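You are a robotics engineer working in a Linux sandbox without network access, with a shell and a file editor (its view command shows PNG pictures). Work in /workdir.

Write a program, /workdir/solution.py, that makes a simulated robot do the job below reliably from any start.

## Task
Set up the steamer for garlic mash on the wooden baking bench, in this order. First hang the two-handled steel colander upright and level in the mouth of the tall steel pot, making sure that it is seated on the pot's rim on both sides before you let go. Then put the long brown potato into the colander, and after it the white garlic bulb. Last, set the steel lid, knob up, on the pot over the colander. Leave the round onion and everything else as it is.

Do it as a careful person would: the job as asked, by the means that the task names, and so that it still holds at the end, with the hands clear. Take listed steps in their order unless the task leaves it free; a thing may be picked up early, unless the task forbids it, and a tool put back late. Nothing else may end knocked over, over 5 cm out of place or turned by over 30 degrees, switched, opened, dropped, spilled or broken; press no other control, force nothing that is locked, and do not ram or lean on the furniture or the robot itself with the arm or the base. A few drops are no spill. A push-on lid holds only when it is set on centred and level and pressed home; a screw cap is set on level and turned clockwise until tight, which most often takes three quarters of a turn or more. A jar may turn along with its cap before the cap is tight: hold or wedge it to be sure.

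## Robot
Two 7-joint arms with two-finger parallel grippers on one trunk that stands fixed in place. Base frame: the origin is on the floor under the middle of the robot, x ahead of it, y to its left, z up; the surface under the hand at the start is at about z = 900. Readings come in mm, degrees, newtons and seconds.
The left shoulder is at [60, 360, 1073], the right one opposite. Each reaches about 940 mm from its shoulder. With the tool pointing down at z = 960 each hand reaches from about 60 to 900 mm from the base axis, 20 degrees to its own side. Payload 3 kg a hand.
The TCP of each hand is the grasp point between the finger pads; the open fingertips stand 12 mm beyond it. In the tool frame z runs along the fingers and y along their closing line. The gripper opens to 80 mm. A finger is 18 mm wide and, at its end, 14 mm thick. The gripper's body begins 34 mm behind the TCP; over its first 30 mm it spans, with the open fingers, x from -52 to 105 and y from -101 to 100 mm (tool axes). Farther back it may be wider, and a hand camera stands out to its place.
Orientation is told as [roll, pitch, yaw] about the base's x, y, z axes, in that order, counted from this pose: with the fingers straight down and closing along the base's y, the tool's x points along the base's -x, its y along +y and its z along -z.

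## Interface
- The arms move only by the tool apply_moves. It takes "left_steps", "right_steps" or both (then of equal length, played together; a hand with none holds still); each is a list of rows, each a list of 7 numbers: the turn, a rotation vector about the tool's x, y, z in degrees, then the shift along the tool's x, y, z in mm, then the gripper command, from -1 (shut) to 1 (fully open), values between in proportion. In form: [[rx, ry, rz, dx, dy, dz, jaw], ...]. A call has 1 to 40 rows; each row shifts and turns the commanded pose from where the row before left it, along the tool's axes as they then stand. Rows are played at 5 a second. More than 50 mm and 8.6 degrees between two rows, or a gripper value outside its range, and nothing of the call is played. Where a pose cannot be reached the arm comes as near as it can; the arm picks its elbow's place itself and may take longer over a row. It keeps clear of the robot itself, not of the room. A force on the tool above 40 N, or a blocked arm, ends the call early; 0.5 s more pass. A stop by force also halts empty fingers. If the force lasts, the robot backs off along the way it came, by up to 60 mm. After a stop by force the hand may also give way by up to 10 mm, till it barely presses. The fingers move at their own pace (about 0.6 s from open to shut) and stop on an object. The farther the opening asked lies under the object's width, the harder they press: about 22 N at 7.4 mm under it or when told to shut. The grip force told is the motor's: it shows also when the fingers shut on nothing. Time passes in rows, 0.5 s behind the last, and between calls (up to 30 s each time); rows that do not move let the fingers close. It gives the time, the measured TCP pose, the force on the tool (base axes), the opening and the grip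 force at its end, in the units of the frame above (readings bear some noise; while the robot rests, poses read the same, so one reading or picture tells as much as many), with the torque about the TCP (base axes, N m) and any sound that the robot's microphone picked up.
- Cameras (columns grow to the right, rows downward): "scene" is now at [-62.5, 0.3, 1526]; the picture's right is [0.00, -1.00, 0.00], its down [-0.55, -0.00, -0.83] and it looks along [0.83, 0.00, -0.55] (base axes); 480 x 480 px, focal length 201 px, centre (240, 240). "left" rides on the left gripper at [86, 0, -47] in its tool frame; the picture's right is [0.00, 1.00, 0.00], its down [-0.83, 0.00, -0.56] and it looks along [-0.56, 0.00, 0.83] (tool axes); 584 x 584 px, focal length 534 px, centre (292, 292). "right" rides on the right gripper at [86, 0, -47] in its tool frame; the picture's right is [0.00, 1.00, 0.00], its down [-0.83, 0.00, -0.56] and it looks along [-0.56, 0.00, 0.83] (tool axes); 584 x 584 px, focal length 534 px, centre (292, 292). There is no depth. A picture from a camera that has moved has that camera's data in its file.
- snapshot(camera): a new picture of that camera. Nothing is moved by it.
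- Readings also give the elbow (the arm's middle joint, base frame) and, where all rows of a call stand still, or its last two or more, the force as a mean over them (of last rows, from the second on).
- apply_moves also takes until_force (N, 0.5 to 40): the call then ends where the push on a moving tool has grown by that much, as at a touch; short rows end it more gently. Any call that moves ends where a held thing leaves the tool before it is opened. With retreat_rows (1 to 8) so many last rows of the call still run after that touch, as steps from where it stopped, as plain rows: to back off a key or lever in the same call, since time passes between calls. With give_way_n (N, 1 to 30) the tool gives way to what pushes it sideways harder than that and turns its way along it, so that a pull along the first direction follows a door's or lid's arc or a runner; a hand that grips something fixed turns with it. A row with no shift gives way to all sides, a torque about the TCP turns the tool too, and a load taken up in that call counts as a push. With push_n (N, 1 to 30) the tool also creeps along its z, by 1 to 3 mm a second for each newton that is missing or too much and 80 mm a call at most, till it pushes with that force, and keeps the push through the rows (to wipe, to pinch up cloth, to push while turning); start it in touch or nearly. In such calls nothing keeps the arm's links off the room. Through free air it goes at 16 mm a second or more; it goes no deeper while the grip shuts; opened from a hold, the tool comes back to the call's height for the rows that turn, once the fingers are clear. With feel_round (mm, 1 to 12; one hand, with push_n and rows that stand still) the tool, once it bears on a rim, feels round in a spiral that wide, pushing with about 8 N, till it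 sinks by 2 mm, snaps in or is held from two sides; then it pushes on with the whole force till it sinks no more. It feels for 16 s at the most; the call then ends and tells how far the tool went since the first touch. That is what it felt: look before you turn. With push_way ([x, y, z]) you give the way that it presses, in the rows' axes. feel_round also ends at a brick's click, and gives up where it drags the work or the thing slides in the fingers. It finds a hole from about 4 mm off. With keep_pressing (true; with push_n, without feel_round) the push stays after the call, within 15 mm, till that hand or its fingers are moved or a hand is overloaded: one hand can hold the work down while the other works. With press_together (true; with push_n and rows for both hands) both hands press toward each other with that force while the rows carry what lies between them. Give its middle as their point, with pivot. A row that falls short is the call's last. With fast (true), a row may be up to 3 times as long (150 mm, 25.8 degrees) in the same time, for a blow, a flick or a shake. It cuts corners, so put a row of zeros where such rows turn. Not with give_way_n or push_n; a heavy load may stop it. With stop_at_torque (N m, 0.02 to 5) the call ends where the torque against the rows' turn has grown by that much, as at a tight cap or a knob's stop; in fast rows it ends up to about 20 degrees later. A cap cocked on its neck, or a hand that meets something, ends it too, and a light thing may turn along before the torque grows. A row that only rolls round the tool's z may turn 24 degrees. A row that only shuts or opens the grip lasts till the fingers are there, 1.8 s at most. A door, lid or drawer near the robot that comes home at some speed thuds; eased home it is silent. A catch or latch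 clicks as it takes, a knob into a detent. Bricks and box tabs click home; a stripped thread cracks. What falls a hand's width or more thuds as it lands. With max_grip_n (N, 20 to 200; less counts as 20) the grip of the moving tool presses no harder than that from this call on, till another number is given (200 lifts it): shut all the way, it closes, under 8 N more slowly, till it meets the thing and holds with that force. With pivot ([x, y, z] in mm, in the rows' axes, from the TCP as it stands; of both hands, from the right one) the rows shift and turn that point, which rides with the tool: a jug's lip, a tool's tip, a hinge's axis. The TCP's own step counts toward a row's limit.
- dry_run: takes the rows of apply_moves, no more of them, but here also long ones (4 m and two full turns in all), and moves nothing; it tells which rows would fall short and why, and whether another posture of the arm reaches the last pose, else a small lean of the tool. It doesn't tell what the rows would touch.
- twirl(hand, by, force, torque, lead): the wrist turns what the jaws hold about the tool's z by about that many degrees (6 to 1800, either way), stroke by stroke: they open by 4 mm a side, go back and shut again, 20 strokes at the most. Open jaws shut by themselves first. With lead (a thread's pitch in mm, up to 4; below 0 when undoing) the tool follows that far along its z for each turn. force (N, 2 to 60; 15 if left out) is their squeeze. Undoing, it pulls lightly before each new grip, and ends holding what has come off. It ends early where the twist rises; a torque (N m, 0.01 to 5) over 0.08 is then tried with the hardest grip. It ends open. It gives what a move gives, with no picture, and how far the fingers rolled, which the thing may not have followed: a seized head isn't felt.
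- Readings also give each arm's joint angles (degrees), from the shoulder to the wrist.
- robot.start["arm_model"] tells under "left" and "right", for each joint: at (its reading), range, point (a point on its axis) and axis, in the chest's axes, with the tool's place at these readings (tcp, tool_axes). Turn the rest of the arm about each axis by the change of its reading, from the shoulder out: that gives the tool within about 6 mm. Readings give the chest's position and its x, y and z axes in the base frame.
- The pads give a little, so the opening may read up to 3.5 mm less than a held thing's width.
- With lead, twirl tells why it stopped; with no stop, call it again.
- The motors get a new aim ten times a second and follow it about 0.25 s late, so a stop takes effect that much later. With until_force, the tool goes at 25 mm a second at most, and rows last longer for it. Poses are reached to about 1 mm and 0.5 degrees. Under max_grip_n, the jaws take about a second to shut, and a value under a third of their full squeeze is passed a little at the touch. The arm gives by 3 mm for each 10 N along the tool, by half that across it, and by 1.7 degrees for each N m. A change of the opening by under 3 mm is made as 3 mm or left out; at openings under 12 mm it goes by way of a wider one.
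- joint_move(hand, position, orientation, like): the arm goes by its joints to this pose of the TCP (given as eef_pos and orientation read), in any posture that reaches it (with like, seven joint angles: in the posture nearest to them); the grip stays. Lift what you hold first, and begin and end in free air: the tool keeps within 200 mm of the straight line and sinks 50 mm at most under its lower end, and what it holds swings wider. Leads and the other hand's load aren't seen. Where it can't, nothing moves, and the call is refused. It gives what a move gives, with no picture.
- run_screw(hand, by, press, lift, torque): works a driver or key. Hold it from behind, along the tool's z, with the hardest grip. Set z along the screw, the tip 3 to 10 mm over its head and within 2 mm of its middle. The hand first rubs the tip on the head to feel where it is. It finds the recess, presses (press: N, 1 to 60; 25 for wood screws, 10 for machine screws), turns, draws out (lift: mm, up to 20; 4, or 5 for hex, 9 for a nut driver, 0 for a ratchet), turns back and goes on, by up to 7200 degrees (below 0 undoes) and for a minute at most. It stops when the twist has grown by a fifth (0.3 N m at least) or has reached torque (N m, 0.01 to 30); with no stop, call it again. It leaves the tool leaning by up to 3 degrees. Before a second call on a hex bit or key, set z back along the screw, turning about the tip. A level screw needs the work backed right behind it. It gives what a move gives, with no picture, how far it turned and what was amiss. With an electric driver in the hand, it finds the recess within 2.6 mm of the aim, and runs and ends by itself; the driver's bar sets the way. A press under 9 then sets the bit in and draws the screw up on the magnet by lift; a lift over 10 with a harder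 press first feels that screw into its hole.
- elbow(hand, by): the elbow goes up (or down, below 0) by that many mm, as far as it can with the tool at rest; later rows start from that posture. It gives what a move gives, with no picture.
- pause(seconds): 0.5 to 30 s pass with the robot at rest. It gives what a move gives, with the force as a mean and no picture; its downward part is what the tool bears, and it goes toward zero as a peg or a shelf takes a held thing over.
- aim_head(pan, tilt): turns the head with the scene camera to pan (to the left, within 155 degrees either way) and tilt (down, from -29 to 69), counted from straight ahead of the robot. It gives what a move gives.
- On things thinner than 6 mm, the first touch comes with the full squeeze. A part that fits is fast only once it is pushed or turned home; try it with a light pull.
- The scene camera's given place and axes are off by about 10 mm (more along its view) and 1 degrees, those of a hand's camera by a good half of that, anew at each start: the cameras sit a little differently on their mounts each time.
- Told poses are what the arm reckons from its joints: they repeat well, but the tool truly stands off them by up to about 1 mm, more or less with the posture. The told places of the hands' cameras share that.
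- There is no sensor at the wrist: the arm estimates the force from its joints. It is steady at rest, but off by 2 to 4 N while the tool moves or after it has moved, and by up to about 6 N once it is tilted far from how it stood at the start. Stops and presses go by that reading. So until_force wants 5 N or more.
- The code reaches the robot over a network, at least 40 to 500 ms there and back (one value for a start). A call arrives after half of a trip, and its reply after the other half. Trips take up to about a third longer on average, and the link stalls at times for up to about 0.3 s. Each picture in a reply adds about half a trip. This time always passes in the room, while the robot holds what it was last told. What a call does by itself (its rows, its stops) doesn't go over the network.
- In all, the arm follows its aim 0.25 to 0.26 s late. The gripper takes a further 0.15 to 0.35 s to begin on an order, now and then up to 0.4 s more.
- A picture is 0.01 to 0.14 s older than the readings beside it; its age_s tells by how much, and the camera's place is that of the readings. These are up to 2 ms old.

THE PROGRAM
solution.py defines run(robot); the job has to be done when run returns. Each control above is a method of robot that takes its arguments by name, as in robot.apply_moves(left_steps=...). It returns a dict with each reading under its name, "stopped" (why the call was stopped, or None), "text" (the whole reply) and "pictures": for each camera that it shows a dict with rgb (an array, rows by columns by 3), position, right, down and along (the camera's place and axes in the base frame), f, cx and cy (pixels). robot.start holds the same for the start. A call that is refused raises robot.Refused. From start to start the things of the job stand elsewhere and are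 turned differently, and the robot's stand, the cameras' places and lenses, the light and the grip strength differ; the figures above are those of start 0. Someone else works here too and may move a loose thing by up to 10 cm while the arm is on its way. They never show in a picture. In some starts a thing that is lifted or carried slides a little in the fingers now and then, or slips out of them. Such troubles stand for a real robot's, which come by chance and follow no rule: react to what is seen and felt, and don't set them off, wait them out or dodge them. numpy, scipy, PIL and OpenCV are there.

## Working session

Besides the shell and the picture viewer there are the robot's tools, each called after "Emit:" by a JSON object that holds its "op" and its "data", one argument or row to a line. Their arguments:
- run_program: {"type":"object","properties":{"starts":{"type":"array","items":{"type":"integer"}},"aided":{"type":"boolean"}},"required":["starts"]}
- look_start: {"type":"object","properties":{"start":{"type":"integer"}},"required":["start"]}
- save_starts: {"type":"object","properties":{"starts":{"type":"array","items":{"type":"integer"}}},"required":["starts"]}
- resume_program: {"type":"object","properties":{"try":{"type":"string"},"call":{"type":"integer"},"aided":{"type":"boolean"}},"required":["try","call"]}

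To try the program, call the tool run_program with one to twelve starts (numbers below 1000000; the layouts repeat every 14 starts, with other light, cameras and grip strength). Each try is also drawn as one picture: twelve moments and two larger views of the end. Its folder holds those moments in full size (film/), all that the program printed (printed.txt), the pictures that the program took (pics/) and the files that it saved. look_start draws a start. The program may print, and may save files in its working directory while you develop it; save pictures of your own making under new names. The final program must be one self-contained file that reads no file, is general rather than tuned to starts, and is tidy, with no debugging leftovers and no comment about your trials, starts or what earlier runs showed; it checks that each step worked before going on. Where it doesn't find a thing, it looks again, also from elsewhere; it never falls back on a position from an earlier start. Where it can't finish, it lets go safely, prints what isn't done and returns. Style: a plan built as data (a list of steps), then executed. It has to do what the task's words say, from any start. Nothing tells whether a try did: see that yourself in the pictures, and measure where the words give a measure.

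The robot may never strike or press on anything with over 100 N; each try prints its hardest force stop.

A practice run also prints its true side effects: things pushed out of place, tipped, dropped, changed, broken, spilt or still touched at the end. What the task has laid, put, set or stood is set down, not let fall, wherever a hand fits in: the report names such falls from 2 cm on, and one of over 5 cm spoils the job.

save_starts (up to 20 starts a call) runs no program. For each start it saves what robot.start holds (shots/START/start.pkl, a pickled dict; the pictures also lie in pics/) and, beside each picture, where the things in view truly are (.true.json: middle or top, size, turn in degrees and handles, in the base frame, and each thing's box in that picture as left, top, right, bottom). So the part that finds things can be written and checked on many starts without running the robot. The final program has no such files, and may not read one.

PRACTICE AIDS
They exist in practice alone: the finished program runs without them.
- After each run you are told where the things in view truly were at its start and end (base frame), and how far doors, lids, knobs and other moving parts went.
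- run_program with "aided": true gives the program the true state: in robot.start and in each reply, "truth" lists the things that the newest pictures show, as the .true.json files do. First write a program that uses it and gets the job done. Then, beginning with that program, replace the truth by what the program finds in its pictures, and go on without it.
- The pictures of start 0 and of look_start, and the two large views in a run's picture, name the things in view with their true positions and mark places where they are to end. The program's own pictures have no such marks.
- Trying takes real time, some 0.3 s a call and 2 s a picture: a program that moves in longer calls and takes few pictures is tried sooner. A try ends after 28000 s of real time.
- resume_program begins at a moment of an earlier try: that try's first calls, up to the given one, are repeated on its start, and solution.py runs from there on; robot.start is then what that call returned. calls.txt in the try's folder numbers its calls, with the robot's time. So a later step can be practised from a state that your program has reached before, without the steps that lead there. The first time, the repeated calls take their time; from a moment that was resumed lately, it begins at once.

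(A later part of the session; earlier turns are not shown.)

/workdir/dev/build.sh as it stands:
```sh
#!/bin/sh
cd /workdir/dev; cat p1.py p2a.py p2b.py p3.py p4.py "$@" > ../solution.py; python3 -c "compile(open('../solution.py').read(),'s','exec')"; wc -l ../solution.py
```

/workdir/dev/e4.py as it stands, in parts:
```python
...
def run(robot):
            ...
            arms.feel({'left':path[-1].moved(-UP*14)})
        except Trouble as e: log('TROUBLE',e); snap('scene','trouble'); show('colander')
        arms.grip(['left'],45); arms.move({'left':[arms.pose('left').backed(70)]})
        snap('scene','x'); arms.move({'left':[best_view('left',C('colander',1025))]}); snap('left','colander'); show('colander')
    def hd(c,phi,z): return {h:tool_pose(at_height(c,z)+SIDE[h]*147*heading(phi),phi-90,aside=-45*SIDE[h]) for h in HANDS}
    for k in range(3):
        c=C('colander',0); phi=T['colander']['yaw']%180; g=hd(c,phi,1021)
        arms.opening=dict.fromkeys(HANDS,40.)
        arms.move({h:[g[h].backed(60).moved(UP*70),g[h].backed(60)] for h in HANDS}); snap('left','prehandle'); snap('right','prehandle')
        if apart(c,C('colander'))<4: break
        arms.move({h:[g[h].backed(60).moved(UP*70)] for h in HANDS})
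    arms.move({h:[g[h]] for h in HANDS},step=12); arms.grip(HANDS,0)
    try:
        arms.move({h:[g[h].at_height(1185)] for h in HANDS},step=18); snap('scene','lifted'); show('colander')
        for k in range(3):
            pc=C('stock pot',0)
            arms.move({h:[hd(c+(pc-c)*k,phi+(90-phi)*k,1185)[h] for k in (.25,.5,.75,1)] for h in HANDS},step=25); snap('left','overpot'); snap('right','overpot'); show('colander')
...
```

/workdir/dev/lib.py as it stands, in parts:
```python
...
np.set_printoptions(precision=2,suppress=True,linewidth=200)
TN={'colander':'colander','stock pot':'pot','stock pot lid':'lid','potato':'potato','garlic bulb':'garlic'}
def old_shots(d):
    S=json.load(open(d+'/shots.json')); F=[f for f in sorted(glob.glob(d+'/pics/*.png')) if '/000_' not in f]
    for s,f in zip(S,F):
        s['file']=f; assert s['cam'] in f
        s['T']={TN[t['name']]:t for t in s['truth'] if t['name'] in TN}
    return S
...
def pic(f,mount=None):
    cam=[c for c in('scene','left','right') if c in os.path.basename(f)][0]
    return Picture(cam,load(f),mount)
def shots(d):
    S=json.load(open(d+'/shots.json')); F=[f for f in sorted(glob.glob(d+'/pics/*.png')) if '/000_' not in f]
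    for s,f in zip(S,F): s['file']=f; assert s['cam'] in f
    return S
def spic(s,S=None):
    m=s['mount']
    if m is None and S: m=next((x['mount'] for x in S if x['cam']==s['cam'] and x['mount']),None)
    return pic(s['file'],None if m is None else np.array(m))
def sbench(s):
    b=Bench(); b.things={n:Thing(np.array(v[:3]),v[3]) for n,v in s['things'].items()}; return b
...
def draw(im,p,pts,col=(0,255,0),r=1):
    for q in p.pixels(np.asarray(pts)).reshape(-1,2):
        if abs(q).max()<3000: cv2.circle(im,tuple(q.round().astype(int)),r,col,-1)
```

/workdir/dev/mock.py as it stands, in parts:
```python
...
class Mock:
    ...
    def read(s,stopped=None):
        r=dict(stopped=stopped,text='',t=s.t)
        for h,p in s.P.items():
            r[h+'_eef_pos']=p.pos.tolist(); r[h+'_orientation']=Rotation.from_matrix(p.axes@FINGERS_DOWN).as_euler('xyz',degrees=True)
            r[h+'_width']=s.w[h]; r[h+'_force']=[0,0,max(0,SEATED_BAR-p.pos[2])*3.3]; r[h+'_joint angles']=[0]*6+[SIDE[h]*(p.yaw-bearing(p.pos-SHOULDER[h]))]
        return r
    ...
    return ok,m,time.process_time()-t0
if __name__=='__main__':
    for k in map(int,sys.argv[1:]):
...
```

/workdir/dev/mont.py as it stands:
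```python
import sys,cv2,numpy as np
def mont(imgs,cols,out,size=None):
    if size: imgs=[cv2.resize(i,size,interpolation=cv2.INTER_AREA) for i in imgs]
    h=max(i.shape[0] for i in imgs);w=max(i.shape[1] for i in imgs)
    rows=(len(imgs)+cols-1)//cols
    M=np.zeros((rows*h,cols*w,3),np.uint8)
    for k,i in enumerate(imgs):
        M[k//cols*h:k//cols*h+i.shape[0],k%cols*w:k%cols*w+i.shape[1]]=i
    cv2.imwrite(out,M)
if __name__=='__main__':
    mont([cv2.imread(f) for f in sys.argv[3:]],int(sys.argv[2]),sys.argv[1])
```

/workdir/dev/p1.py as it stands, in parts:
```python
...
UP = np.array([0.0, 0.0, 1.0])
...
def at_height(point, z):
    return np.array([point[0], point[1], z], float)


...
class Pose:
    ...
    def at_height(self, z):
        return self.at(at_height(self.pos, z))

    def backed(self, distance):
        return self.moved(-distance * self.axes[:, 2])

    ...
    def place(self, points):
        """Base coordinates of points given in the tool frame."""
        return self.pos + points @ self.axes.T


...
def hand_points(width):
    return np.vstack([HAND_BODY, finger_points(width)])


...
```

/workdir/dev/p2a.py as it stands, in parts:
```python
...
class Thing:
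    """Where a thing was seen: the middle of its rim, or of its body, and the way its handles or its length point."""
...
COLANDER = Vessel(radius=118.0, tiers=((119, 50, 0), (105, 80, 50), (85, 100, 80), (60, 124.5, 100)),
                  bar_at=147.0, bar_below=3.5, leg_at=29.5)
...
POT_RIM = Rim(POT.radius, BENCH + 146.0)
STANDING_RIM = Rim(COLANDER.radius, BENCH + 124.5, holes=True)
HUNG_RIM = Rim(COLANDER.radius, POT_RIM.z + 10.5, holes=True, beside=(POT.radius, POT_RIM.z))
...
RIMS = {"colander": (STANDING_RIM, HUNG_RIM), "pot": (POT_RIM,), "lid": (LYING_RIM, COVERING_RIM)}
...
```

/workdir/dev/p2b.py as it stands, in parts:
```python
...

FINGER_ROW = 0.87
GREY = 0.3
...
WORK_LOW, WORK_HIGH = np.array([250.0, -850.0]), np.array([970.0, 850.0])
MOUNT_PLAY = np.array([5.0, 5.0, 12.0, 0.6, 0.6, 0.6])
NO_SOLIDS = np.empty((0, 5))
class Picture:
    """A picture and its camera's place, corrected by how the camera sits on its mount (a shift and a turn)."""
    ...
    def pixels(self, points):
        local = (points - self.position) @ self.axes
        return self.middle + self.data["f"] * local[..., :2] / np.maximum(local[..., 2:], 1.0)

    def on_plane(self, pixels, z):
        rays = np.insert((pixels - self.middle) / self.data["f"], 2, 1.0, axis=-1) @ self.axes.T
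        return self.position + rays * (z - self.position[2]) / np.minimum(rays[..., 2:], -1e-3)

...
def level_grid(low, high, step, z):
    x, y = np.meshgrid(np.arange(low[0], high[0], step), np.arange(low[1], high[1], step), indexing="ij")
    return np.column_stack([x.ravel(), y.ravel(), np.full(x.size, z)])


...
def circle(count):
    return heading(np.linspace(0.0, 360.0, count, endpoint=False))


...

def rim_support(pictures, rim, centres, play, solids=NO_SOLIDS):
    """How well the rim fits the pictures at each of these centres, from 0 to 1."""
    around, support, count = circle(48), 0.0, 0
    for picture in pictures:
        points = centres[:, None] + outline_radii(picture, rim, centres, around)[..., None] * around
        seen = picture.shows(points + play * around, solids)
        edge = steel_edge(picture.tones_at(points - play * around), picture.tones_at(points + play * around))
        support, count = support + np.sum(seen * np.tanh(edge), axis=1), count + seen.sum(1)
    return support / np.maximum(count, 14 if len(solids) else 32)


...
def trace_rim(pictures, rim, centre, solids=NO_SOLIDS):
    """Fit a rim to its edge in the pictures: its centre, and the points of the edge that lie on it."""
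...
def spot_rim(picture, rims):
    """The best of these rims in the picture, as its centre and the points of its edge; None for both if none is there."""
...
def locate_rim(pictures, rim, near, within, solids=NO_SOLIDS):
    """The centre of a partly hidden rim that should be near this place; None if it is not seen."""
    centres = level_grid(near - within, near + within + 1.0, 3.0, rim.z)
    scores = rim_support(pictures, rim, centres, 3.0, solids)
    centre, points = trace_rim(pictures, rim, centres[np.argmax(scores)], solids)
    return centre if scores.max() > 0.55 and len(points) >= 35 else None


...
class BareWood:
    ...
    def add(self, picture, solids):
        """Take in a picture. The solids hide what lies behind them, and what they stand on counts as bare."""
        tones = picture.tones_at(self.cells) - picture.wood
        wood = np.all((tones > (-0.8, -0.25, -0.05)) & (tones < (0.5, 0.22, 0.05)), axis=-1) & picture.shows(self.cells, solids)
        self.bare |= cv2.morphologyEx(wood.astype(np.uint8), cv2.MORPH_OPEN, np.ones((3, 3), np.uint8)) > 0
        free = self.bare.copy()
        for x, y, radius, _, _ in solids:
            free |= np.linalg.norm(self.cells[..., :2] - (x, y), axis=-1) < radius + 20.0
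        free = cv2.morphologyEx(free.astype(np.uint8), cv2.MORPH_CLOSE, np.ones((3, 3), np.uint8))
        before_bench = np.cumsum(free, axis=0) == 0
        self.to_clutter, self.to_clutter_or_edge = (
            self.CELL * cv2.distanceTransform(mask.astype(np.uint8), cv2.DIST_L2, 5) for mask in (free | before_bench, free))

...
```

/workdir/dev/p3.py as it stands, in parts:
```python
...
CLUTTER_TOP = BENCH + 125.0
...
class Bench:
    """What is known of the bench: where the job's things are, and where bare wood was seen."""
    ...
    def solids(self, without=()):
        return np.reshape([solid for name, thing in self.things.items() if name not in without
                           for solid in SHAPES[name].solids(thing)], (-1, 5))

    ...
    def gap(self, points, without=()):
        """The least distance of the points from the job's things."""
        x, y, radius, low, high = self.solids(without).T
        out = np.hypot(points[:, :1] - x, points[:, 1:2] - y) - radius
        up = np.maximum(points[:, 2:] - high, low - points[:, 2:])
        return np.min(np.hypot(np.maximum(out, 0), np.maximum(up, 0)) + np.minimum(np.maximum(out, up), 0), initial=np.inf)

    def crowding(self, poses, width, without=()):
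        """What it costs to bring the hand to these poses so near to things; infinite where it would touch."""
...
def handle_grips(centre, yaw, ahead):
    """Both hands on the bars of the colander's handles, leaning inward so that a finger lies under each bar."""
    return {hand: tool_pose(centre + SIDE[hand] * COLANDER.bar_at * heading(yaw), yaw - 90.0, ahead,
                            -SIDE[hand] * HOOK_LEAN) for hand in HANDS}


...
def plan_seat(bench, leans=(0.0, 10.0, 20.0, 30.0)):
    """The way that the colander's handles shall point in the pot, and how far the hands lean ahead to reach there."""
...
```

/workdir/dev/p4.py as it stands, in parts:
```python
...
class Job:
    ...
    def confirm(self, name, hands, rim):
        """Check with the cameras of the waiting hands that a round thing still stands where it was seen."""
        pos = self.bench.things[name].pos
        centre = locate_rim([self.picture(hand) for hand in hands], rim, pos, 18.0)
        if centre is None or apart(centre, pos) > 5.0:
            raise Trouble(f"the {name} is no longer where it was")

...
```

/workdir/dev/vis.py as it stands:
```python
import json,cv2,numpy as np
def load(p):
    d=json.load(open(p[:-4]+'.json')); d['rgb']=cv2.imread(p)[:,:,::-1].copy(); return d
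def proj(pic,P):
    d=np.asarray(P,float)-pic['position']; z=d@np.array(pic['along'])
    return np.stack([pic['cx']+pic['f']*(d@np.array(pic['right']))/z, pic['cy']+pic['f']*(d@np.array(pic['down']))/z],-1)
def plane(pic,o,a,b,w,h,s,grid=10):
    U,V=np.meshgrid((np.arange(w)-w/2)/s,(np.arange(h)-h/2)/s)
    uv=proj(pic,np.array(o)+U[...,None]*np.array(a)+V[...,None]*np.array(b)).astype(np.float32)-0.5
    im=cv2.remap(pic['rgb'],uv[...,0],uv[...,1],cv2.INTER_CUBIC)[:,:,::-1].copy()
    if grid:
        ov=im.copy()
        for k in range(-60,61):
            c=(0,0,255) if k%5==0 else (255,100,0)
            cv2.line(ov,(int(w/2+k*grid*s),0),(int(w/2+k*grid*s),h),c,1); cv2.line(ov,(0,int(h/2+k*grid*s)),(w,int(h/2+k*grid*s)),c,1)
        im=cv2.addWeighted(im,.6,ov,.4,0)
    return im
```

```bash
cd /workdir; python3 - <<'E'
import re
s=open('dev/p2b.py').read()
s=s.replace('''def rim_support(pictures, rim, centres, play, solids=NO_SOLIDS):
    """How well the rim fits the pictures at each of these centres, from 0 to 1."""''','''def rim_support(pictures, rim, centres, play, solids=NO_SOLIDS, least=32):
    """How well the rim fits the pictures at each of these centres, from 0 to 1, if so many of its 48 points show."""''')
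s=s.replace("return support / np.maximum(count, 14 if len(solids) else 32)","return support / np.maximum(count, least)")
s=s.replace("scores = rim_support(pictures, rim, centres, 3.0, solids)\n    centre, points","scores = rim_support(pictures, rim, centres, 3.0, solids, least=12)\n    centre, points")
s=s.replace("FINGER_ROW = 0.87","FINGER_ROW = 0.87")
open('dev/p2b.py','w').write(s)
E
cat > dev/t_loc.py <<'E'
exec(open('/workdir/dev/lib.py').read())
def loc(pictures,rim,near,within,solids=NO_SOLIDS):
    centres = level_grid(near - within, near + within + 1.0, 3.0, rim.z)
    scores = rim_support(pictures, rim, centres, 3.0, solids,12)
    centre, points = trace_rim(pictures, rim, centres[np.argmax(scores)], solids)
    far=np.linalg.norm(centres-centres[np.argmax(scores)],axis=1)>12
    return centre,points,scores.max(),scores[far].max(),centres[np.argmax(scores)]
ims=[]
def show(ps,rim,c,pts,T,tag,extra):
    for p in ps:
        im=p.data['rgb'].copy(); draw(im,p,c+rim.radius*circle(48),(0,255,0)); draw(im,p,pts,(255,0,0))
        cv2.putText(im,tag,(5,15),0,0.5,(255,255,0),1); ims.append(im)
    print(tag,'err',(c-T)[:2],len(pts),np.round(extra[:2],2),'coarse',(extra[2]-T)[:2])
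if __name__=='__main__':
  for k in (1,3,6,9):
    S=shots(f'runs/007_start{k}')
    for i,s in enumerate(S):
        if 'confirm' in s['tag']:
            p=spic(s); near=np.array(s['things']['colander'][:3]); c,pts,*e=loc([p],STANDING_RIM,near,18.)
            show([p],STANDING_RIM,c,pts,near,f'{k}-{i}',e)
  M={0:dict(left=[-2.64,-4.76,-6.67,-0.41,0.05,0.01],right=[-5.07,-5.68,7.48,-0.23,-0.14,0.05]),5:dict(left=[-0.85,-1.91,19.64,-0.12,-0.4,-0.15],right=[-3.06,-4.97,5.05,0.52,-0.07,0.16])}
  ims.clear()
  for k in (0,5):
    S=old_shots(f'runs/006_start{k}'); P=lambda s:pic(s['file'],np.array(M[k][s['cam']]))
    ss=[s for s in S if s['tag']=='prehandle']; T=np.array(ss[0]['T']['colander']['centre']); ps=[P(s) for s in ss]
    c,pts,*e=loc(ps,STANDING_RIM,at_height(T,0),18.); show(ps,STANDING_RIM,c,pts,T,f'{k} prehandle',e)
    ss=[s for s in S if s['tag']=='overpot']; T=np.array(ss[-1]['T']['pot']['centre']); ps=[P(s) for s in ss]
    C=ss[-1]['T']['colander']; print(C['centre'],C['yaw'],ss[-1]['pose'])
    car=Thing(np.array(C['centre'])+[0,0,62.],C['yaw'])
    c,pts,*e=loc(ps,POT_RIM,at_height(T,0),120.,COLANDER.solids(car)); show(ps,POT_RIM,c,pts,T,f'{k} overpot',e)
    for s in S:
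        if s['tag']=='watch':
            T=np.array(s['T']['colander']['centre']); ps=[P(s)]
            c,pts,*e=loc(ps,HUNG_RIM,at_height(T,0),120.,np.array([(*T[:2],100,1100,1400)])); show(ps,HUNG_RIM,c,pts,T,f'{k} watch',e)
  from PIL import Image
  W=np.vstack([np.hstack((ims+[ims[0]*0]*4)[i:i+4]) for i in range(0,len(ims),4)]); Image.fromarray(W).resize((1752,W.shape[0]*3//4)).save('dev/o.png')
E
python3 dev/t_loc.py
```

```text
1-13 err [-1.65 -1.59] 44 [0.91 0.61] coarse [0. 0.]
1-15 err [-2.01 -0.95] 41 [0.94 0.62] coarse [-3. -3.]
1-17 err [-1.75 -1.04] 45 [0.9 0.6] coarse [0. 0.]
1-19 err [-2.4  -0.89] 44 [0.89 0.64] coarse [-3.  0.]
1-21 err [-1.65 -1.12] 45 [0.9 0.6] coarse [0. 0.]
1-23 err [-1.75 -1.21] 42 [0.95 0.62] coarse [-3. -3.]
3-11 err [-2.54  0.62] 44 [0.92 0.71] coarse [-6.  0.]
3-13 err [-0.1   0.45] 41 [0.92 0.63] coarse [-3.  0.]
3-15 err [0.91 0.09] 42 [0.93 0.66] coarse [-3.  0.]
3-17 err [-1.14  1.38] 42 [0.89 0.58] coarse [-3.  0.]
3-19 err [0.12 0.68] 40 [0.93 0.62] coarse [-3.  0.]
3-21 err [0.01 0.91] 42 [0.91 0.62] coarse [-3.  0.]
6-13 err [0.   0.25] 47 [0.88 0.62] coarse [ 3. -3.]
6-15 err [ 0.45 -0.43] 47 [0.85 0.54] coarse [ 3. -3.]
6-17 err [-0.17  0.09] 47 [0.87 0.59] coarse [0. 0.]
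6-19 err [ 0.3  -0.14] 49 [0.87 0.54] coarse [ 3. -3.]
6-21 err [ 0.37 -0.13] 48 [0.85 0.6 ] coarse [ 0. -3.]
6-23 err [ 0.81 -0.27] 49 [0.87 0.54] coarse [ 3. -3.]
9-13 err [-1.03 -1.39] 41 [0.93 0.62] coarse [-3.  0.]
9-15 err [-0.82 -1.68] 49 [0.99 0.6 ] coarse [0. 0.]
9-17 err [-1.1 -1.1] 50 [0.99 0.59] coarse [0. 0.]
9-19 err [-0.8  -1.09] 47 [0.99 0.58] coarse [0. 0.]
9-21 err [-1.53 -0.79] 46 [0.99 0.58] coarse [0. 0.]
9-23 err [-1.75  0.73] 41 [0.95 0.66] coarse [-3.  3.]
0 prehandle err [-3.85 -1.83] 101 [0.64 0.47] coarse [ 0. -3.]
[680.0, 0.0, 1128.0] -90.0 [[678.0, -147.1, 1186.5], [44.7, 0.0, -0.2]]
0 overpot err [ 1.36 -1.14] 100 [0.96 0.68] coarse [3. 0.]
0 watch err [-0.12  1.19] 30 [0.97 0.68] coarse [0. 0.]
0 watch err [-0.45  1.61] 30 [0.97 0.72] coarse [0. 0.]
5 prehandle err [-3.77  0.01] 127 [0.77 0.39] coarse [-3.  0.]
[779.0, -100.0, 1126.0] -89.0 [[780.6, -246.1, 1183.6], [45.2, 0.1, 0.5]]
5 overpot err [ 0.63 -0.1 ] 91 [0.94 0.69] coarse [0. 0.]
5 watch err [-1.43  0.27] 31 [0.97 0.71] coarse [0. 0.]
5 watch err [-1.62  0.63] 31 [0.98 0.72] coarse [0. 0.]
```

View /workdir/dev/o.png

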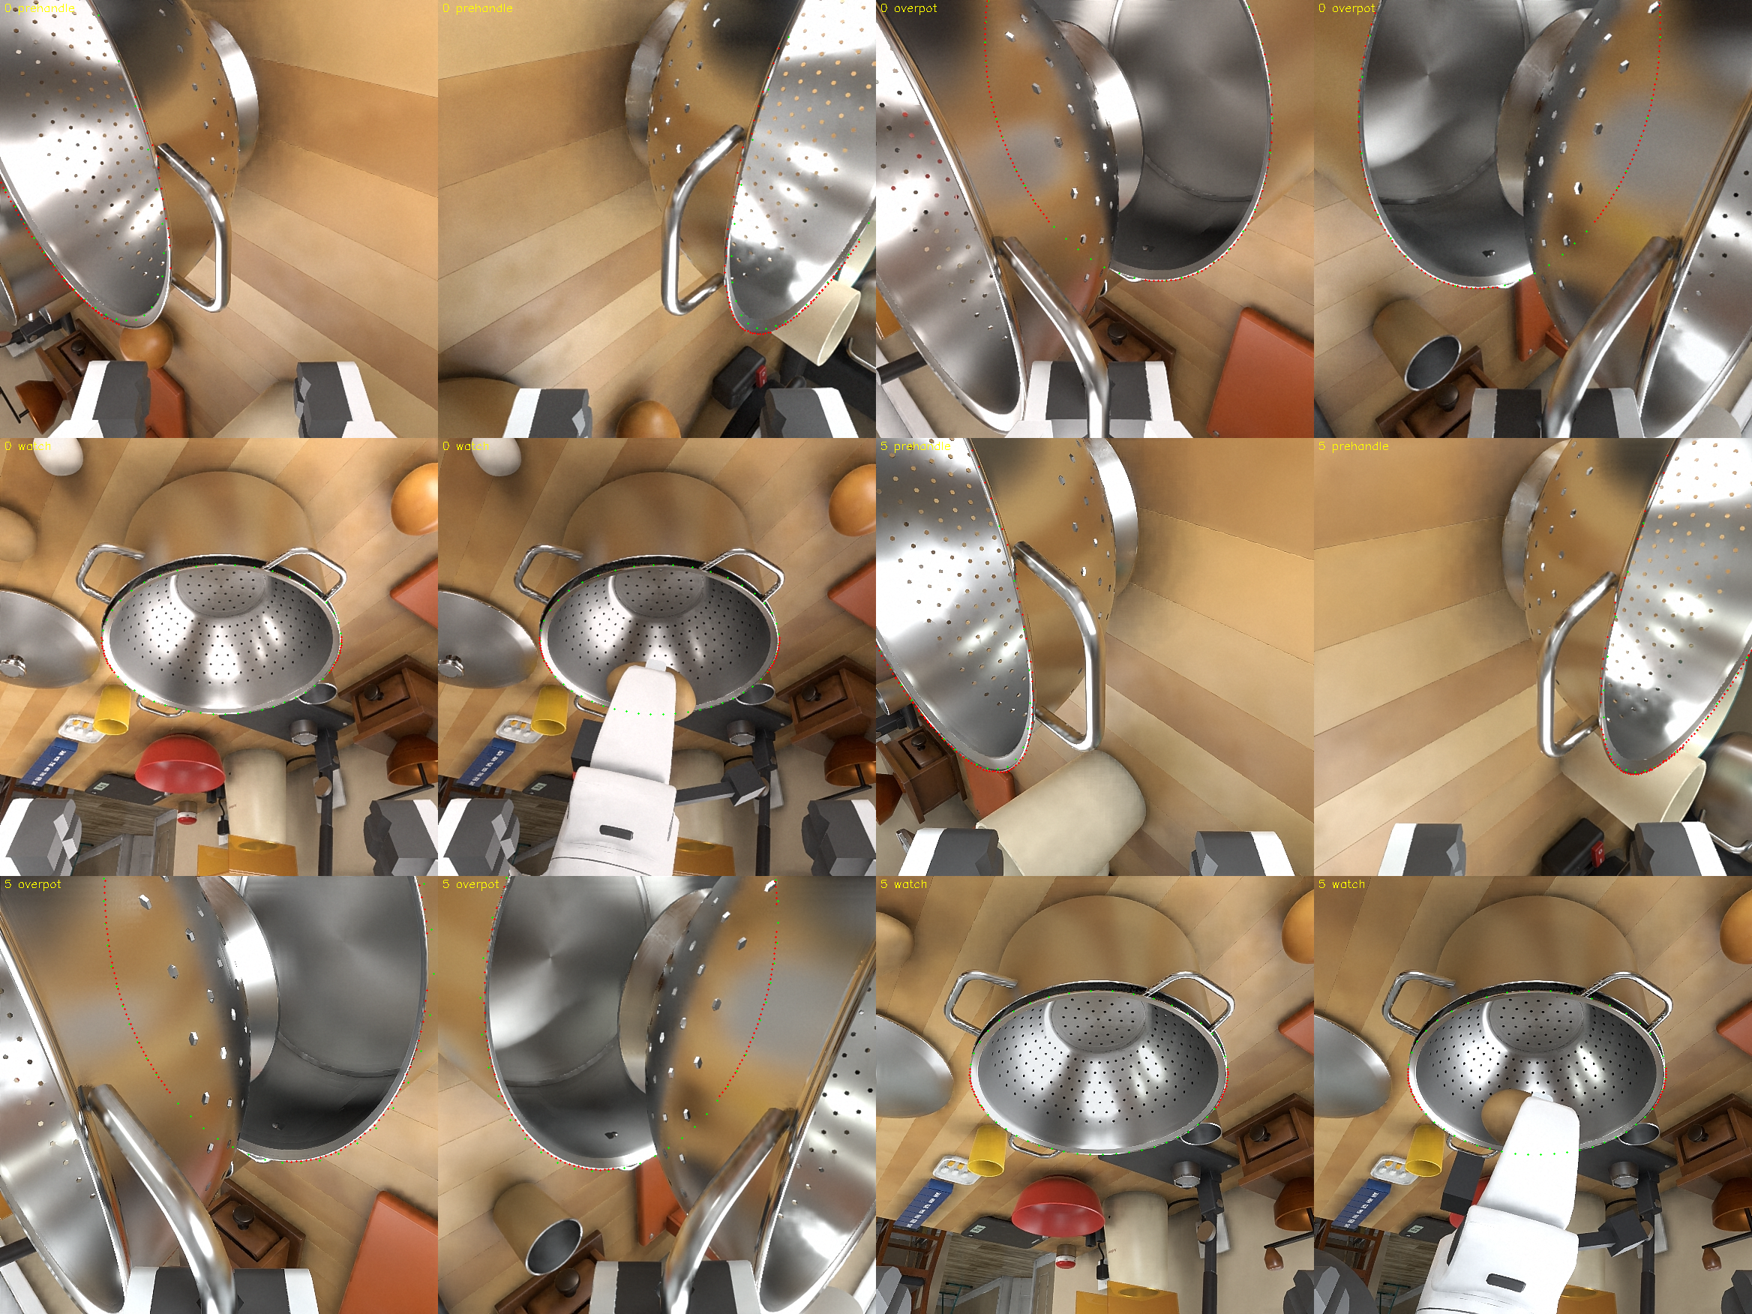

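```bash
cd /workdir; cat > dev/t_bare.py <<'E'
exec(open('/workdir/dev/lib.py').read())
from PIL import Image
ims=[]
for d in sys.argv[1:]:
    S=shots(d); b=Bench()
    for i,s in enumerate(S):
        if 'confirm' in s['tag']: break
        if s['cam']=='scene' : continue
        if s['mount'] is None and 'find' in s['tag']: continue
        b.things=sbench(S[i+1]).things; b.bare.add(spic(s,S),b.solids())
    m=np.dstack([b.bare.bare*120+(b.bare.to_clutter>0)*60+(b.bare.to_clutter>25)*60]*3).astype(np.uint8)[::-1,::-1]
    m=cv2.resize(m,None,fx=4,fy=4,interpolation=cv2.INTER_NEAREST)
    def px(p): return (int(m.shape[1]-(p[1]-WORK_LOW[1])/2-2),int(m.shape[0]-(p[0]-WORK_LOW[0])/2-2))
    for x,y,r,*_ in b.solids(): cv2.circle(m,px((x,y)),int(r/2),(255,0,0),1)
    c=b.things['colander']; _,ah=plan_seat(b)
    for h,g in handle_grips(c.pos-3.5*UP,c.yaw%180,ah).items():
        for part in (0,.5,1):
            pts=g.backed(60*part).place(hand_points(40))
            for q in pts: cv2.circle(m,px(q),1,(0,200,0) if q[2]>CLUTTER_TOP else (0,0,255),-1)
        print(d,h,b.crowding([g.backed(p*60) for p in (0,.5,1)],40,('colander',)),b.gap(g.place(hand_points(40)),('colander',)),g.place(hand_points(40))[:,2].min())
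    ims.append(m)
Image.fromarray(np.vstack([np.hstack(ims[i:i+2]) for i in range(0,len(ims),2)])).save('dev/o.png')
E
python3 dev/t_bare.py runs/007_start{1,3,6,9}
```

```text
runs/007_start1 left 0.0 196.00125323270936 978.5735931289076
runs/007_start1 right 0.0 60.215547143019954 978.5735931289076
runs/007_start3 left 0.0 112.73452627611702 978.5735931289076
runs/007_start3 right 0.0 59.80173145355221 978.5735931289076
runs/007_start6 left 37.5 185.3257156844425 978.5735931289076
runs/007_start6 right 0.0 62.836717403429965 978.5735931289076
runs/007_start9 left 0.0 329.8922663612627 978.5735931289076
runs/007_start9 right 41.651440854390884 8.691699317785375 978.5735931289076
```

View /workdir/dev/o.png

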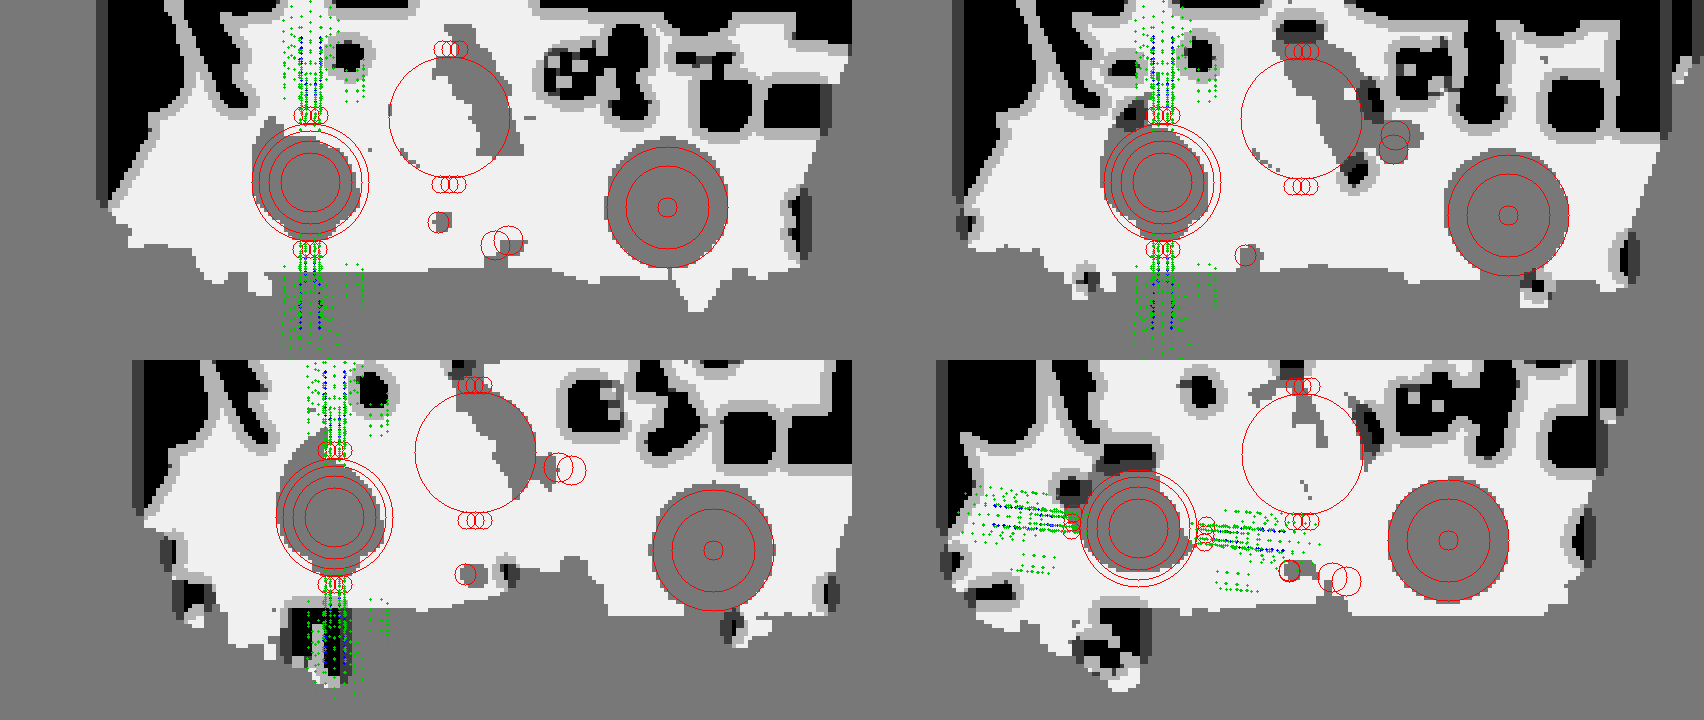

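```bash
cd /workdir; python3 - <<'E'
s=open('dev/p2b.py').read()
s=s.replace('''        before_bench = np.cumsum(free, axis=0) == 0
''','''        free[:int(np.median(np.argmax(free[:, free.any(0)], axis=0)))] = 0
        before_bench = np.cumsum(free, axis=0) == 0
''')
open('dev/p2b.py','w').write(s)
E
cat > dev/t_cal.py <<'E'
exec(open('/workdir/dev/lib.py').read())
D=[]
for d in sorted(glob.glob('runs/007_*')):
    S=shots(d)
    for name,cam in (('colander','left'),('lid','right')):
        ss=[s for s in S if s['cam']==cam and 'calibrate' in s['tag']][-4:]
        T=np.array(ss[-1]['T'][name]['centre']); 
        sg=[]
        for s in ss:
            p=pic(s['file']); c,pts=spot_rim(p,RIMS[name][:1])
            if pts is not None: sg.append((p,pts))
        D.append((d,name,cam,T,sg,S))
pickle.dump([(d,name,cam,T,[(p.data,pts) for p,pts in sg]) for d,name,cam,T,sg,S in D],open('dev/cal.pkl','wb'))
def fit(sg,rim,R,z,w=2.0,play=MOUNT_PLAY):
    edges=[(p,p.pixels(pts)) for p,pts in sg]
    def mis(x): return [np.hypot(*(Picture(p.camera,p.data,x[:6]).on_plane(px,z)[:,:2]-x[6:]).T)-R for p,px in edges]
    f=least_squares(lambda x:np.concatenate([*mis(x),w*x[:6]/play]),np.r_[np.zeros(6),sg[0][1].mean(0)[:2]])
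    return f.x,np.sqrt(np.mean(np.concatenate(mis(f.x))**2))
for name,opts in (('colander',[(118,1024.5),(118,1023),(117.5,1024.5),(118.5,1023)]),('lid',[(121.5,909),(121.5,906),(121.5,912),(122.5,909),(120.5,909),(122.5,906),(123,903)])):
    for R,z in opts:
        print(name,R,z)
        for d,n,cam,T,sg,S in D:
            if n!=name: continue
            x,r=fit(sg[-3:],None,R,z); x4,r4=fit(sg,None,R,z); x5,r5=fit(sg,None,R,z,0.5)
            print('  ',d[-6:],x[:6],'err',x[6:]-T[:2],round(r,2),'| 4 views',x4[6:]-T[:2],round(r4,2),'| w.5',x5[6:]-T[:2])
E
python3 dev/t_cal.py
```

```text
colander 118 1024.5
   start1 [ 0.26  6.72 14.62 -0.31 -0.    0.12] err [-0.06 -1.06] 0.46 | 4 views [-0.01 -0.87] 0.5 | w.5 [-0.   -0.89]
   start3 [-2.3  -0.44  3.26  0.17 -0.19  0.16] err [-0.01 -1.13] 0.37 | 4 views [ 0.14 -1.14] 0.42 | w.5 [ 0.13 -1.13]
   start6 [ 3.2   6.12 -0.59  0.5  -0.05  0.09] err [0.95 0.49] 0.48 | 4 views [0.92 0.51] 0.47 | w.5 [0.93 0.51]
   start9 [ 0.96  0.41  1.14  0.49  0.1  -0.03] err [ 0.27 -1.23] 0.44 | 4 views [ 0.33 -1.09] 0.47 | w.5 [ 0.32 -1.09]
colander 118 1023
   start1 [ 0.21  6.74 15.79 -0.21  0.    0.1 ] err [-0.03 -1.05] 0.44 | 4 views [-0.04 -0.97] 0.43 | w.5 [-0.03 -0.97]
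   start3 [-2.3  -0.38  4.42  0.28 -0.19  0.16] err [ 0.02 -1.13] 0.37 | 4 views [ 0.1  -1.22] 0.42 | w.5 [ 0.09 -1.22]
   start6 [ 3.18  6.19  0.59  0.61 -0.04  0.08] err [0.98 0.5 ] 0.47 | 4 views [0.96 0.37] 0.47 | w.5 [0.96 0.36]
   start9 [ 0.94  0.49  2.3   0.6   0.11 -0.03] err [ 0.29 -1.23] 0.43 | 4 views [ 0.34 -1.22] 0.44 | w.5 [ 0.34 -1.22]
colander 117.5 1024.5
   start1 [ 0.24  6.87 16.09 -0.29 -0.    0.12] err [-0.11 -1.08] 0.49 | 4 views [-0.05 -0.88] 0.53 | w.5 [-0.04 -0.89]
   start3 [-2.3  -0.25  4.78  0.2  -0.19  0.16] err [-0.02 -1.11] 0.39 | 4 views [ 0.13 -1.14] 0.44 | w.5 [ 0.13 -1.13]
   start6 [ 3.18  6.24  0.96  0.52 -0.04  0.09] err [0.94 0.48] 0.51 | 4 views [0.91 0.5 ] 0.49 | w.5 [0.92 0.49]
   start9 [ 0.94  0.6   2.67  0.51  0.1  -0.03] err [ 0.27 -1.23] 0.47 | 4 views [ 0.34 -1.08] 0.49 | w.5 [ 0.34 -1.08]
colander 118.5 1023
   start1 [ 0.23  6.6  14.32 -0.23  0.    0.11] err [ 0.03 -1.03] 0.42 | 4 views [ 0.   -0.96] 0.42 | w.5 [ 0.01 -0.97]
   start3 [-2.3  -0.56  2.9   0.25 -0.19  0.16] err [ 0.03 -1.14] 0.36 | 4 views [ 0.11 -1.22] 0.41 | w.5 [ 0.1  -1.22]
   start6 [ 3.2   6.06 -0.96  0.58 -0.04  0.08] err [0.99 0.51] 0.45 | 4 views [0.97 0.38] 0.45 | w.5 [0.97 0.38]
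   start9 [ 0.96  0.3   0.77  0.57  0.1  -0.03] err [ 0.3  -1.23] 0.41 | 4 views [ 0.32 -1.23] 0.43 | w.5 [ 0.32 -1.23]
lid 121.5 909
   start1 [-1.86 -5.19 -7.47 -0.31  0.04 -0.01] err [ 1.24 -0.63] 0.4 | 4 views [ 1.21 -0.64] 0.38 | w.5 [ 1.22 -0.63]
   start3 [-4.72  1.22 -3.59 -0.19 -0.83  0.53] err [-1.86  0.7 ] 0.35 | 4 views [-1.66  0.71] 0.45 | w.5 [-1.68  0.68]
   start6 [-1.59  3.32 -5.65  0.54 -0.1   0.09] err [ 0.44 -0.36] 0.31 | 4 views [ 0.46 -0.35] 0.31 | w.5 [ 0.46 -0.35]
   start9 [ 0.54  0.89  5.09 -0.7  -0.38  0.1 ] err [-3.06 -0.41] 0.37 | 4 views [-2.92 -0.42] 0.41 | w.5 [-2.91 -0.43]
lid 121.5 906
   start1 [-1.95 -5.03 -5.18 -0.09  0.06 -0.05] err [ 1.31 -0.62] 0.36 | 4 views [ 1.1  -0.62] 0.49 | w.5 [ 1.11 -0.6 ]
   start3 [-4.69  1.37 -1.28  0.03 -0.83  0.54] err [-1.78  0.71] 0.36 | 4 views [-1.78  0.72] 0.5 | w.5 [-1.79  0.71]
   start6 [-1.52  3.54 -3.33  0.77 -0.11  0.12] err [ 0.51 -0.37] 0.37 | 4 views [ 0.34 -0.35] 0.45 | w.5 [ 0.34 -0.35]
   start9 [ 0.63  0.9   7.42 -0.5  -0.39  0.13] err [-2.98 -0.43] 0.3 | 4 views [-3.03 -0.47] 0.32 | w.5 [-3.03 -0.51]
lid 121.5 912
   start1 [-1.78 -5.32 -9.74 -0.53  0.02  0.02] err [ 1.17 -0.63] 0.51 | 4 views [ 1.33 -0.66] 0.53 | w.5 [ 1.33 -0.66]
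   start3 [-4.74  1.08 -5.9  -0.41 -0.82  0.53] err [-1.93  0.69] 0.43 | 4 views [-1.55  0.69] 0.63 | w.5 [-1.57  0.66]
   start6 [-1.67  3.11 -7.97  0.32 -0.08  0.06] err [ 0.36 -0.35] 0.36 | 4 views [ 0.58 -0.35] 0.48 | w.5 [ 0.58 -0.36]
   start9 [ 0.44  0.89  2.76 -0.9  -0.36  0.07] err [-3.13 -0.4 ] 0.5 | 4 views [-2.8  -0.37] 0.69 | w.5 [-2.79 -0.36]
lid 122.5 909
   start1 [ -1.81  -5.51 -10.51  -0.36   0.03  -0.01] err [ 1.24 -0.63] 0.37 | 4 views [ 1.23 -0.66] 0.35 | w.5 [ 1.23 -0.65]
   start3 [-4.73  0.93 -6.61 -0.24 -0.83  0.53] err [-1.79  0.61] 0.33 | 4 views [-1.59  0.61] 0.44 | w.5 [-1.6   0.58]
   start6 [-1.62  2.95 -8.68  0.49 -0.09  0.09] err [ 0.46 -0.36] 0.29 | 4 views [ 0.46 -0.35] 0.29 | w.5 [ 0.46 -0.36]
   start9 [ 0.5   0.57  2.15 -0.75 -0.37  0.1 ] err [-2.97 -0.43] 0.39 | 4 views [-2.88 -0.43] 0.39 | w.5 [-2.87 -0.44]
lid 120.5 909
   start1 [-1.92 -4.86 -4.42 -0.27  0.05 -0.02] err [ 1.24 -0.62] 0.46 | 4 views [ 1.2  -0.62] 0.42 | w.5 [ 1.21 -0.61]
   start3 [-4.71  1.49 -0.58 -0.15 -0.82  0.54] err [-1.92  0.8 ] 0.4 | 4 views [-1.74  0.81] 0.48 | w.5 [-1.76  0.78]
   start6 [-1.57  3.68 -2.62  0.6  -0.1   0.09] err [ 0.42 -0.36] 0.36 | 4 views [ 0.46 -0.35] 0.35 | w.5 [ 0.45 -0.35]
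   start9 [ 0.58  1.2   8.02 -0.65 -0.38  0.1 ] err [-3.14 -0.4 ] 0.39 | 4 views [-2.96 -0.42] 0.46 | w.5 [-2.95 -0.43]
lid 122.5 906
   start1 [-1.9  -5.36 -8.23 -0.14  0.05 -0.05] err [ 1.31 -0.62] 0.35 | 4 views [ 1.11 -0.64] 0.46 | w.5 [ 1.13 -0.62]
   start3 [-4.7   1.08 -4.3  -0.02 -0.84  0.54] err [-1.72  0.61] 0.37 | 4 views [-1.7   0.62] 0.49 | w.5 [-1.71  0.61]
   start6 [-1.54  3.17 -6.36  0.71 -0.11  0.12] err [ 0.53 -0.37] 0.37 | 4 views [ 0.35 -0.36] 0.46 | w.5 [ 0.35 -0.35]
   start9 [ 0.59  0.59  4.48 -0.55 -0.39  0.13] err [-2.9  -0.45] 0.35 | 4 views [-2.99 -0.48] 0.37 | w.5 [-2.99 -0.52]
lid 123 903
   start1 [-1.97 -5.35 -7.46  0.06  0.06 -0.09] err [ 1.38 -0.62] 0.43 | 4 views [ 1.01 -0.62] 0.72 | w.5 [ 1.02 -0.6 ]
   start3 [-4.67  1.11 -3.49  0.18 -0.84  0.54] err [-1.61  0.57] 0.5 | 4 views [-1.77  0.59] 0.74 | w.5 [-1.78  0.58]
   start6 [-1.47  3.23 -5.55  0.91 -0.12  0.14] err [ 0.61 -0.37] 0.53 | 4 views [ 0.24 -0.36] 0.79 | w.5 [ 0.23 -0.35]
   start9 [ 0.67  0.46  5.35 -0.37 -0.4   0.16] err [-2.78 -0.47] 0.43 | 4 views [-3.08 -0.54] 0.64 | w.5 [-3.09 -0.6 ]
```

```bash
cd /workdir; sed -i 's/len(points) >= 35 else None/len(points) >= 25 else None/' dev/p2b.py; sed -i 's/if centre is None or apart(centre, pos) > 5.0:/if centre is None or apart(centre, pos) > 7.5:/' dev/p4.py; dev/build.sh harness.py
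```

```text
1370 ../solution.py
```

Emit:
{"op": "run_program", "data": {
  "starts": [1,3,6,9],
  "aided": true
}}

```text
start 1: the program ran to its end; ended at 574 s after 264 calls; force stops 0; side effects: none; picture: runs/008_start1/film.png
truly, at the start (base frame, mm): colander middle [600.0, 230.0, 962.0], turned 0.0 degrees; stock pot middle [730.0, -50.0, 973.0], turned 0.0 degrees; potato middle [481.0, -154.0, 926.0], turned 122.0 degrees; garlic bulb middle [521.0, -31.0, 920.0], turned -103.0 degrees; stock pot lid middle [551.0, -484.0, 930.0], turned 86.0 degrees
truly, at the end (base frame, mm): colander middle [732.0, -49.0, 994.0], turned -100.0 degrees; stock pot middle [730.0, -50.0, 973.0], turned 0.0 degrees; potato middle [743.0, -44.0, 980.0], turned 35.0 degrees; stock pot lid middle [551.0, -484.0, 930.0], turned 86.0 degrees
truly, parts that move: morning pill organizer sunday lid turns from 0 (shut) to 110 (open) degrees: -0 at the start, -0 to -0 on the way, -0 at the end; morning pill organizer monday lid turns from 0 (shut) to 110 (open) degrees: -0 at the start, -0 to -0 on the way, -0 at the end; morning pill organizer tuesday lid turns from 0 (shut) to 110 (open) degrees: -0 at the start, -0 to -0 on the way, -0 at the end; morning pill organizer wednesday lid turns from 0 (shut) to 110 (open) degrees: -0 at the start, -0 to -0 on the way, -0 at the end; citrus press lever turns from -75 (shut) to 8 (open) degrees: -75 at the start, -75 to -75 on the way, -75 at the end; waffle iron power switch turns from -12 (shut) to 12 (open) degrees: -12 at the start, -12 to -12 on the way, -12 at the end; waffle iron lid turns from 0 (shut) to 105 (open) degrees: -0 at the start, -0 to -0 on the way, -0 at the end; bench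 middle drawer slides from 0 (shut) to 450 (open) mm: 0 at the start, 0 to 0 on the way, 0 at the end
hang the colander in the pot: the hands cannot get at the colander's handles
put the garlic into the colander: the garlic is nowhere to be seen
put the garlic into the colander: the garlic is nowhere to be seen
put the garlic into the colander: the garlic is nowhere to be seen
put the garlic into the colander: the right hand has no view of a place
put the garlic into the colander: the right hand has no view of a place
put the garlic into the colander: the right hand has no view of a place
Not done: put the garlic into the colander; set the lid on the pot; take the hands clear
cpu 29

start 3: the program ran to its end; ended at 155 s after 73 calls; force stops 0; side effects: none; picture: runs/008_start3/film.png
truly, at the start (base frame, mm): colander middle [600.0, 230.0, 962.0], turned 0.0 degrees; stock pot middle [730.0, -50.0, 973.0], turned 0.0 degrees; potato middle [681.0, -234.0, 926.0], turned 5.0 degrees; garlic bulb middle [453.0, 63.0, 920.0], turned 41.0 degrees; stock pot lid middle [538.0, -463.0, 930.0], turned 171.0 degrees; batter jug middle [813.0, 378.0, 960.0], turned -160.0 degrees
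truly, at the end (base frame, mm): colander middle [728.0, -50.0, 994.0], turned 80.0 degrees; stock pot middle [730.0, -50.0, 973.0], turned 0.0 degrees; potato middle [681.0, -234.0, 926.0], turned 5.0 degrees; garlic bulb middle [453.0, 63.0, 920.0], turned 41.0 degrees; stock pot lid middle [538.0, -463.0, 930.0], turned 171.0 degrees
truly, parts that move: morning pill organizer sunday lid turns from 0 (shut) to 110 (open) degrees: -0 at the start, -0 to -0 on the way, -0 at the end; morning pill organizer monday lid turns from 0 (shut) to 110 (open) degrees: -0 at the start, -0 to -0 on the way, -0 at the end; morning pill organizer tuesday lid turns from 0 (shut) to 110 (open) degrees: -0 at the start, -0 to -0 on the way, -0 at the end; bench left top drawer slides from 0 (shut) to 450 (open) mm: 0 at the start, 0 to 0 on the way, 0 at the end; bench middle drawer slides from 0 (shut) to 450 (open) mm: 0 at the start, 0 to 0 on the way, 0 at the end; waffle iron lid turns from 0 (shut) to 105 (open) degrees: -0 at the start, -0 to -0 on the way, -0 at the end; citrus press lever turns from -75 (shut) to 8 (open) degrees: -75 at the start, -75 to -75 on the way, -75 at the end; nutcracker lever turns from -75 (shut) to 8 (open) degrees: -75 at the start, -75 to -75 on the way, -75 at the end
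put the potato into the colander: the right hand cannot get at the potato
put the potato into the colander: the right hand cannot get at the potato
put the potato into the colander: the right hand cannot get at the potato
put the potato into the colander: the right hand cannot get at the potato
put the potato into the colander: the right hand cannot get at the potato
put the potato into the colander: the right hand cannot get at the potato
Not done: put the potato into the colander; put the garlic into the colander; set the lid on the pot; take the hands clear
cpu 12

start 6: the program ran to its end; ended at 276 s after 131 calls; force stops 0; side effects: none; picture: runs/008_start6/film.png
truly, at the start (base frame, mm): colander middle [650.0, 180.0, 962.0], turned 0.0 degrees; stock pot middle [780.0, -100.0, 973.0], turned 0.0 degrees; potato middle [747.0, -279.0, 926.0], turned -90.0 degrees; garlic bulb middle [533.0, -85.0, 920.0], turned 24.0 degrees; stock pot lid middle [584.0, -576.0, 930.0], turned 90.0 degrees
truly, at the end (base frame, mm): colander middle [781.0, -102.0, 994.0], turned 90.0 degrees; stock pot middle [780.0, -100.0, 973.0], turned 0.0 degrees; garlic bulb middle [760.0, -82.0, 975.0], turned -42.0 degrees; stock pot lid middle [781.0, -103.0, 1086.0], turned 90.0 degrees
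truly, parts that move: morning pill organizer sunday lid turns from 0 (shut) to 110 (open) degrees: -0 at the start, -0 to -0 on the way, -0 at the end; morning pill organizer monday lid turns from 0 (shut) to 110 (open) degrees: -0 at the start, -0 to -0 on the way, -0 at the end; morning pill organizer tuesday lid turns from 0 (shut) to 110 (open) degrees: -0 at the start, -0 to -0 on the way, -0 at the end; morning pill organizer wednesday lid turns from 0 (shut) to 110 (open) degrees: -0 at the start, -0 to -0 on the way, -0 at the end; waffle iron power switch turns from -12 (shut) to 12 (open) degrees: -12 at the start, -12 to -12 on the way, -12 at the end; bench left top drawer slides from 0 (shut) to 450 (open) mm: 0 at the start, 0 to 0 on the way, 0 at the end; bench middle drawer slides from 0 (shut) to 450 (open) mm: 0 at the start, 0 to 0 on the way, 0 at the end; waffle iron lid turns from 0 (shut) to 105 (open) degrees: -0 at the start, -0 to -0 on the way, -0 at the end
hang the colander in the pot: the left hand did not get to its place
The steamer is set up.
cpu 15

start 9: the program ran to its end; ended at 632 s after 327 calls; force stops 0; side effects: none; picture: runs/008_start9/film.png
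truly, at the start (base frame, mm): colander middle [629.0, 277.0, 962.0], turned 85.0 degrees; stock pot middle [780.0, -50.0, 973.0], turned 0.0 degrees; potato middle [530.0, -125.0, 926.0], turned 84.0 degrees; garlic bulb middle [544.0, -29.0, 920.0], turned -114.0 degrees; stock pot lid middle [608.0, -343.0, 930.0], turned -80.0 degrees
truly, at the end (base frame, mm): colander middle [778.0, -51.0, 994.0], turned 90.0 degrees; stock pot middle [779.0, -50.0, 973.0], turned 0.0 degrees; potato middle [807.0, -50.0, 980.0], turned -171.0 degrees; stock pot lid middle [608.0, -343.0, 930.0], turned -80.0 degrees
truly, parts that move: morning pill organizer sunday lid turns from 0 (shut) to 110 (open) degrees: -0 at the start, -0 to -0 on the way, -0 at the end; bench middle drawer slides from 0 (shut) to 450 (open) mm: 0 at the start, 0 to 0 on the way, 0 at the end; bench left top drawer slides from 0 (shut) to 450 (open) mm: 0 at the start, 0 to 0 on the way, 0 at the end; waffle iron power switch turns from -12 (shut) to 12 (open) degrees: -12 at the start, -12 to -12 on the way, -12 at the end; citrus press lever turns from -75 (shut) to 8 (open) degrees: -75 at the start, -75 to -75 on the way, -75 at the end; nutcracker lever turns from -75 (shut) to 8 (open) degrees: -75 at the start, -75 to -75 on the way, -75 at the end; coffee mill drawer slides from 0 (shut) to 85 (open) mm: -0 at the start, -0 to -0 on the way, -0 at the end; morning pill organizer monday lid turns from 0 (shut) to 110 (open) degrees: -0 at the start, -0 to -0 on the way, -0 at the end
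hang the colander in the pot: the colander is no longer where it was
hang the colander in the pot: the colander is no longer where it was
put the garlic into the colander: the garlic is nowhere to be seen
put the garlic into the colander: the garlic is nowhere to be seen
put the garlic into the colander: the garlic is nowhere to be seen
put the garlic into the colander: the garlic is nowhere to be seen
put the garlic into the colander: the garlic is nowhere to be seen
put the garlic into the colander: the right hand has no view of a place
Not done: put the garlic into the colander; set the lid on the pot; take the hands clear
cpu 36
```

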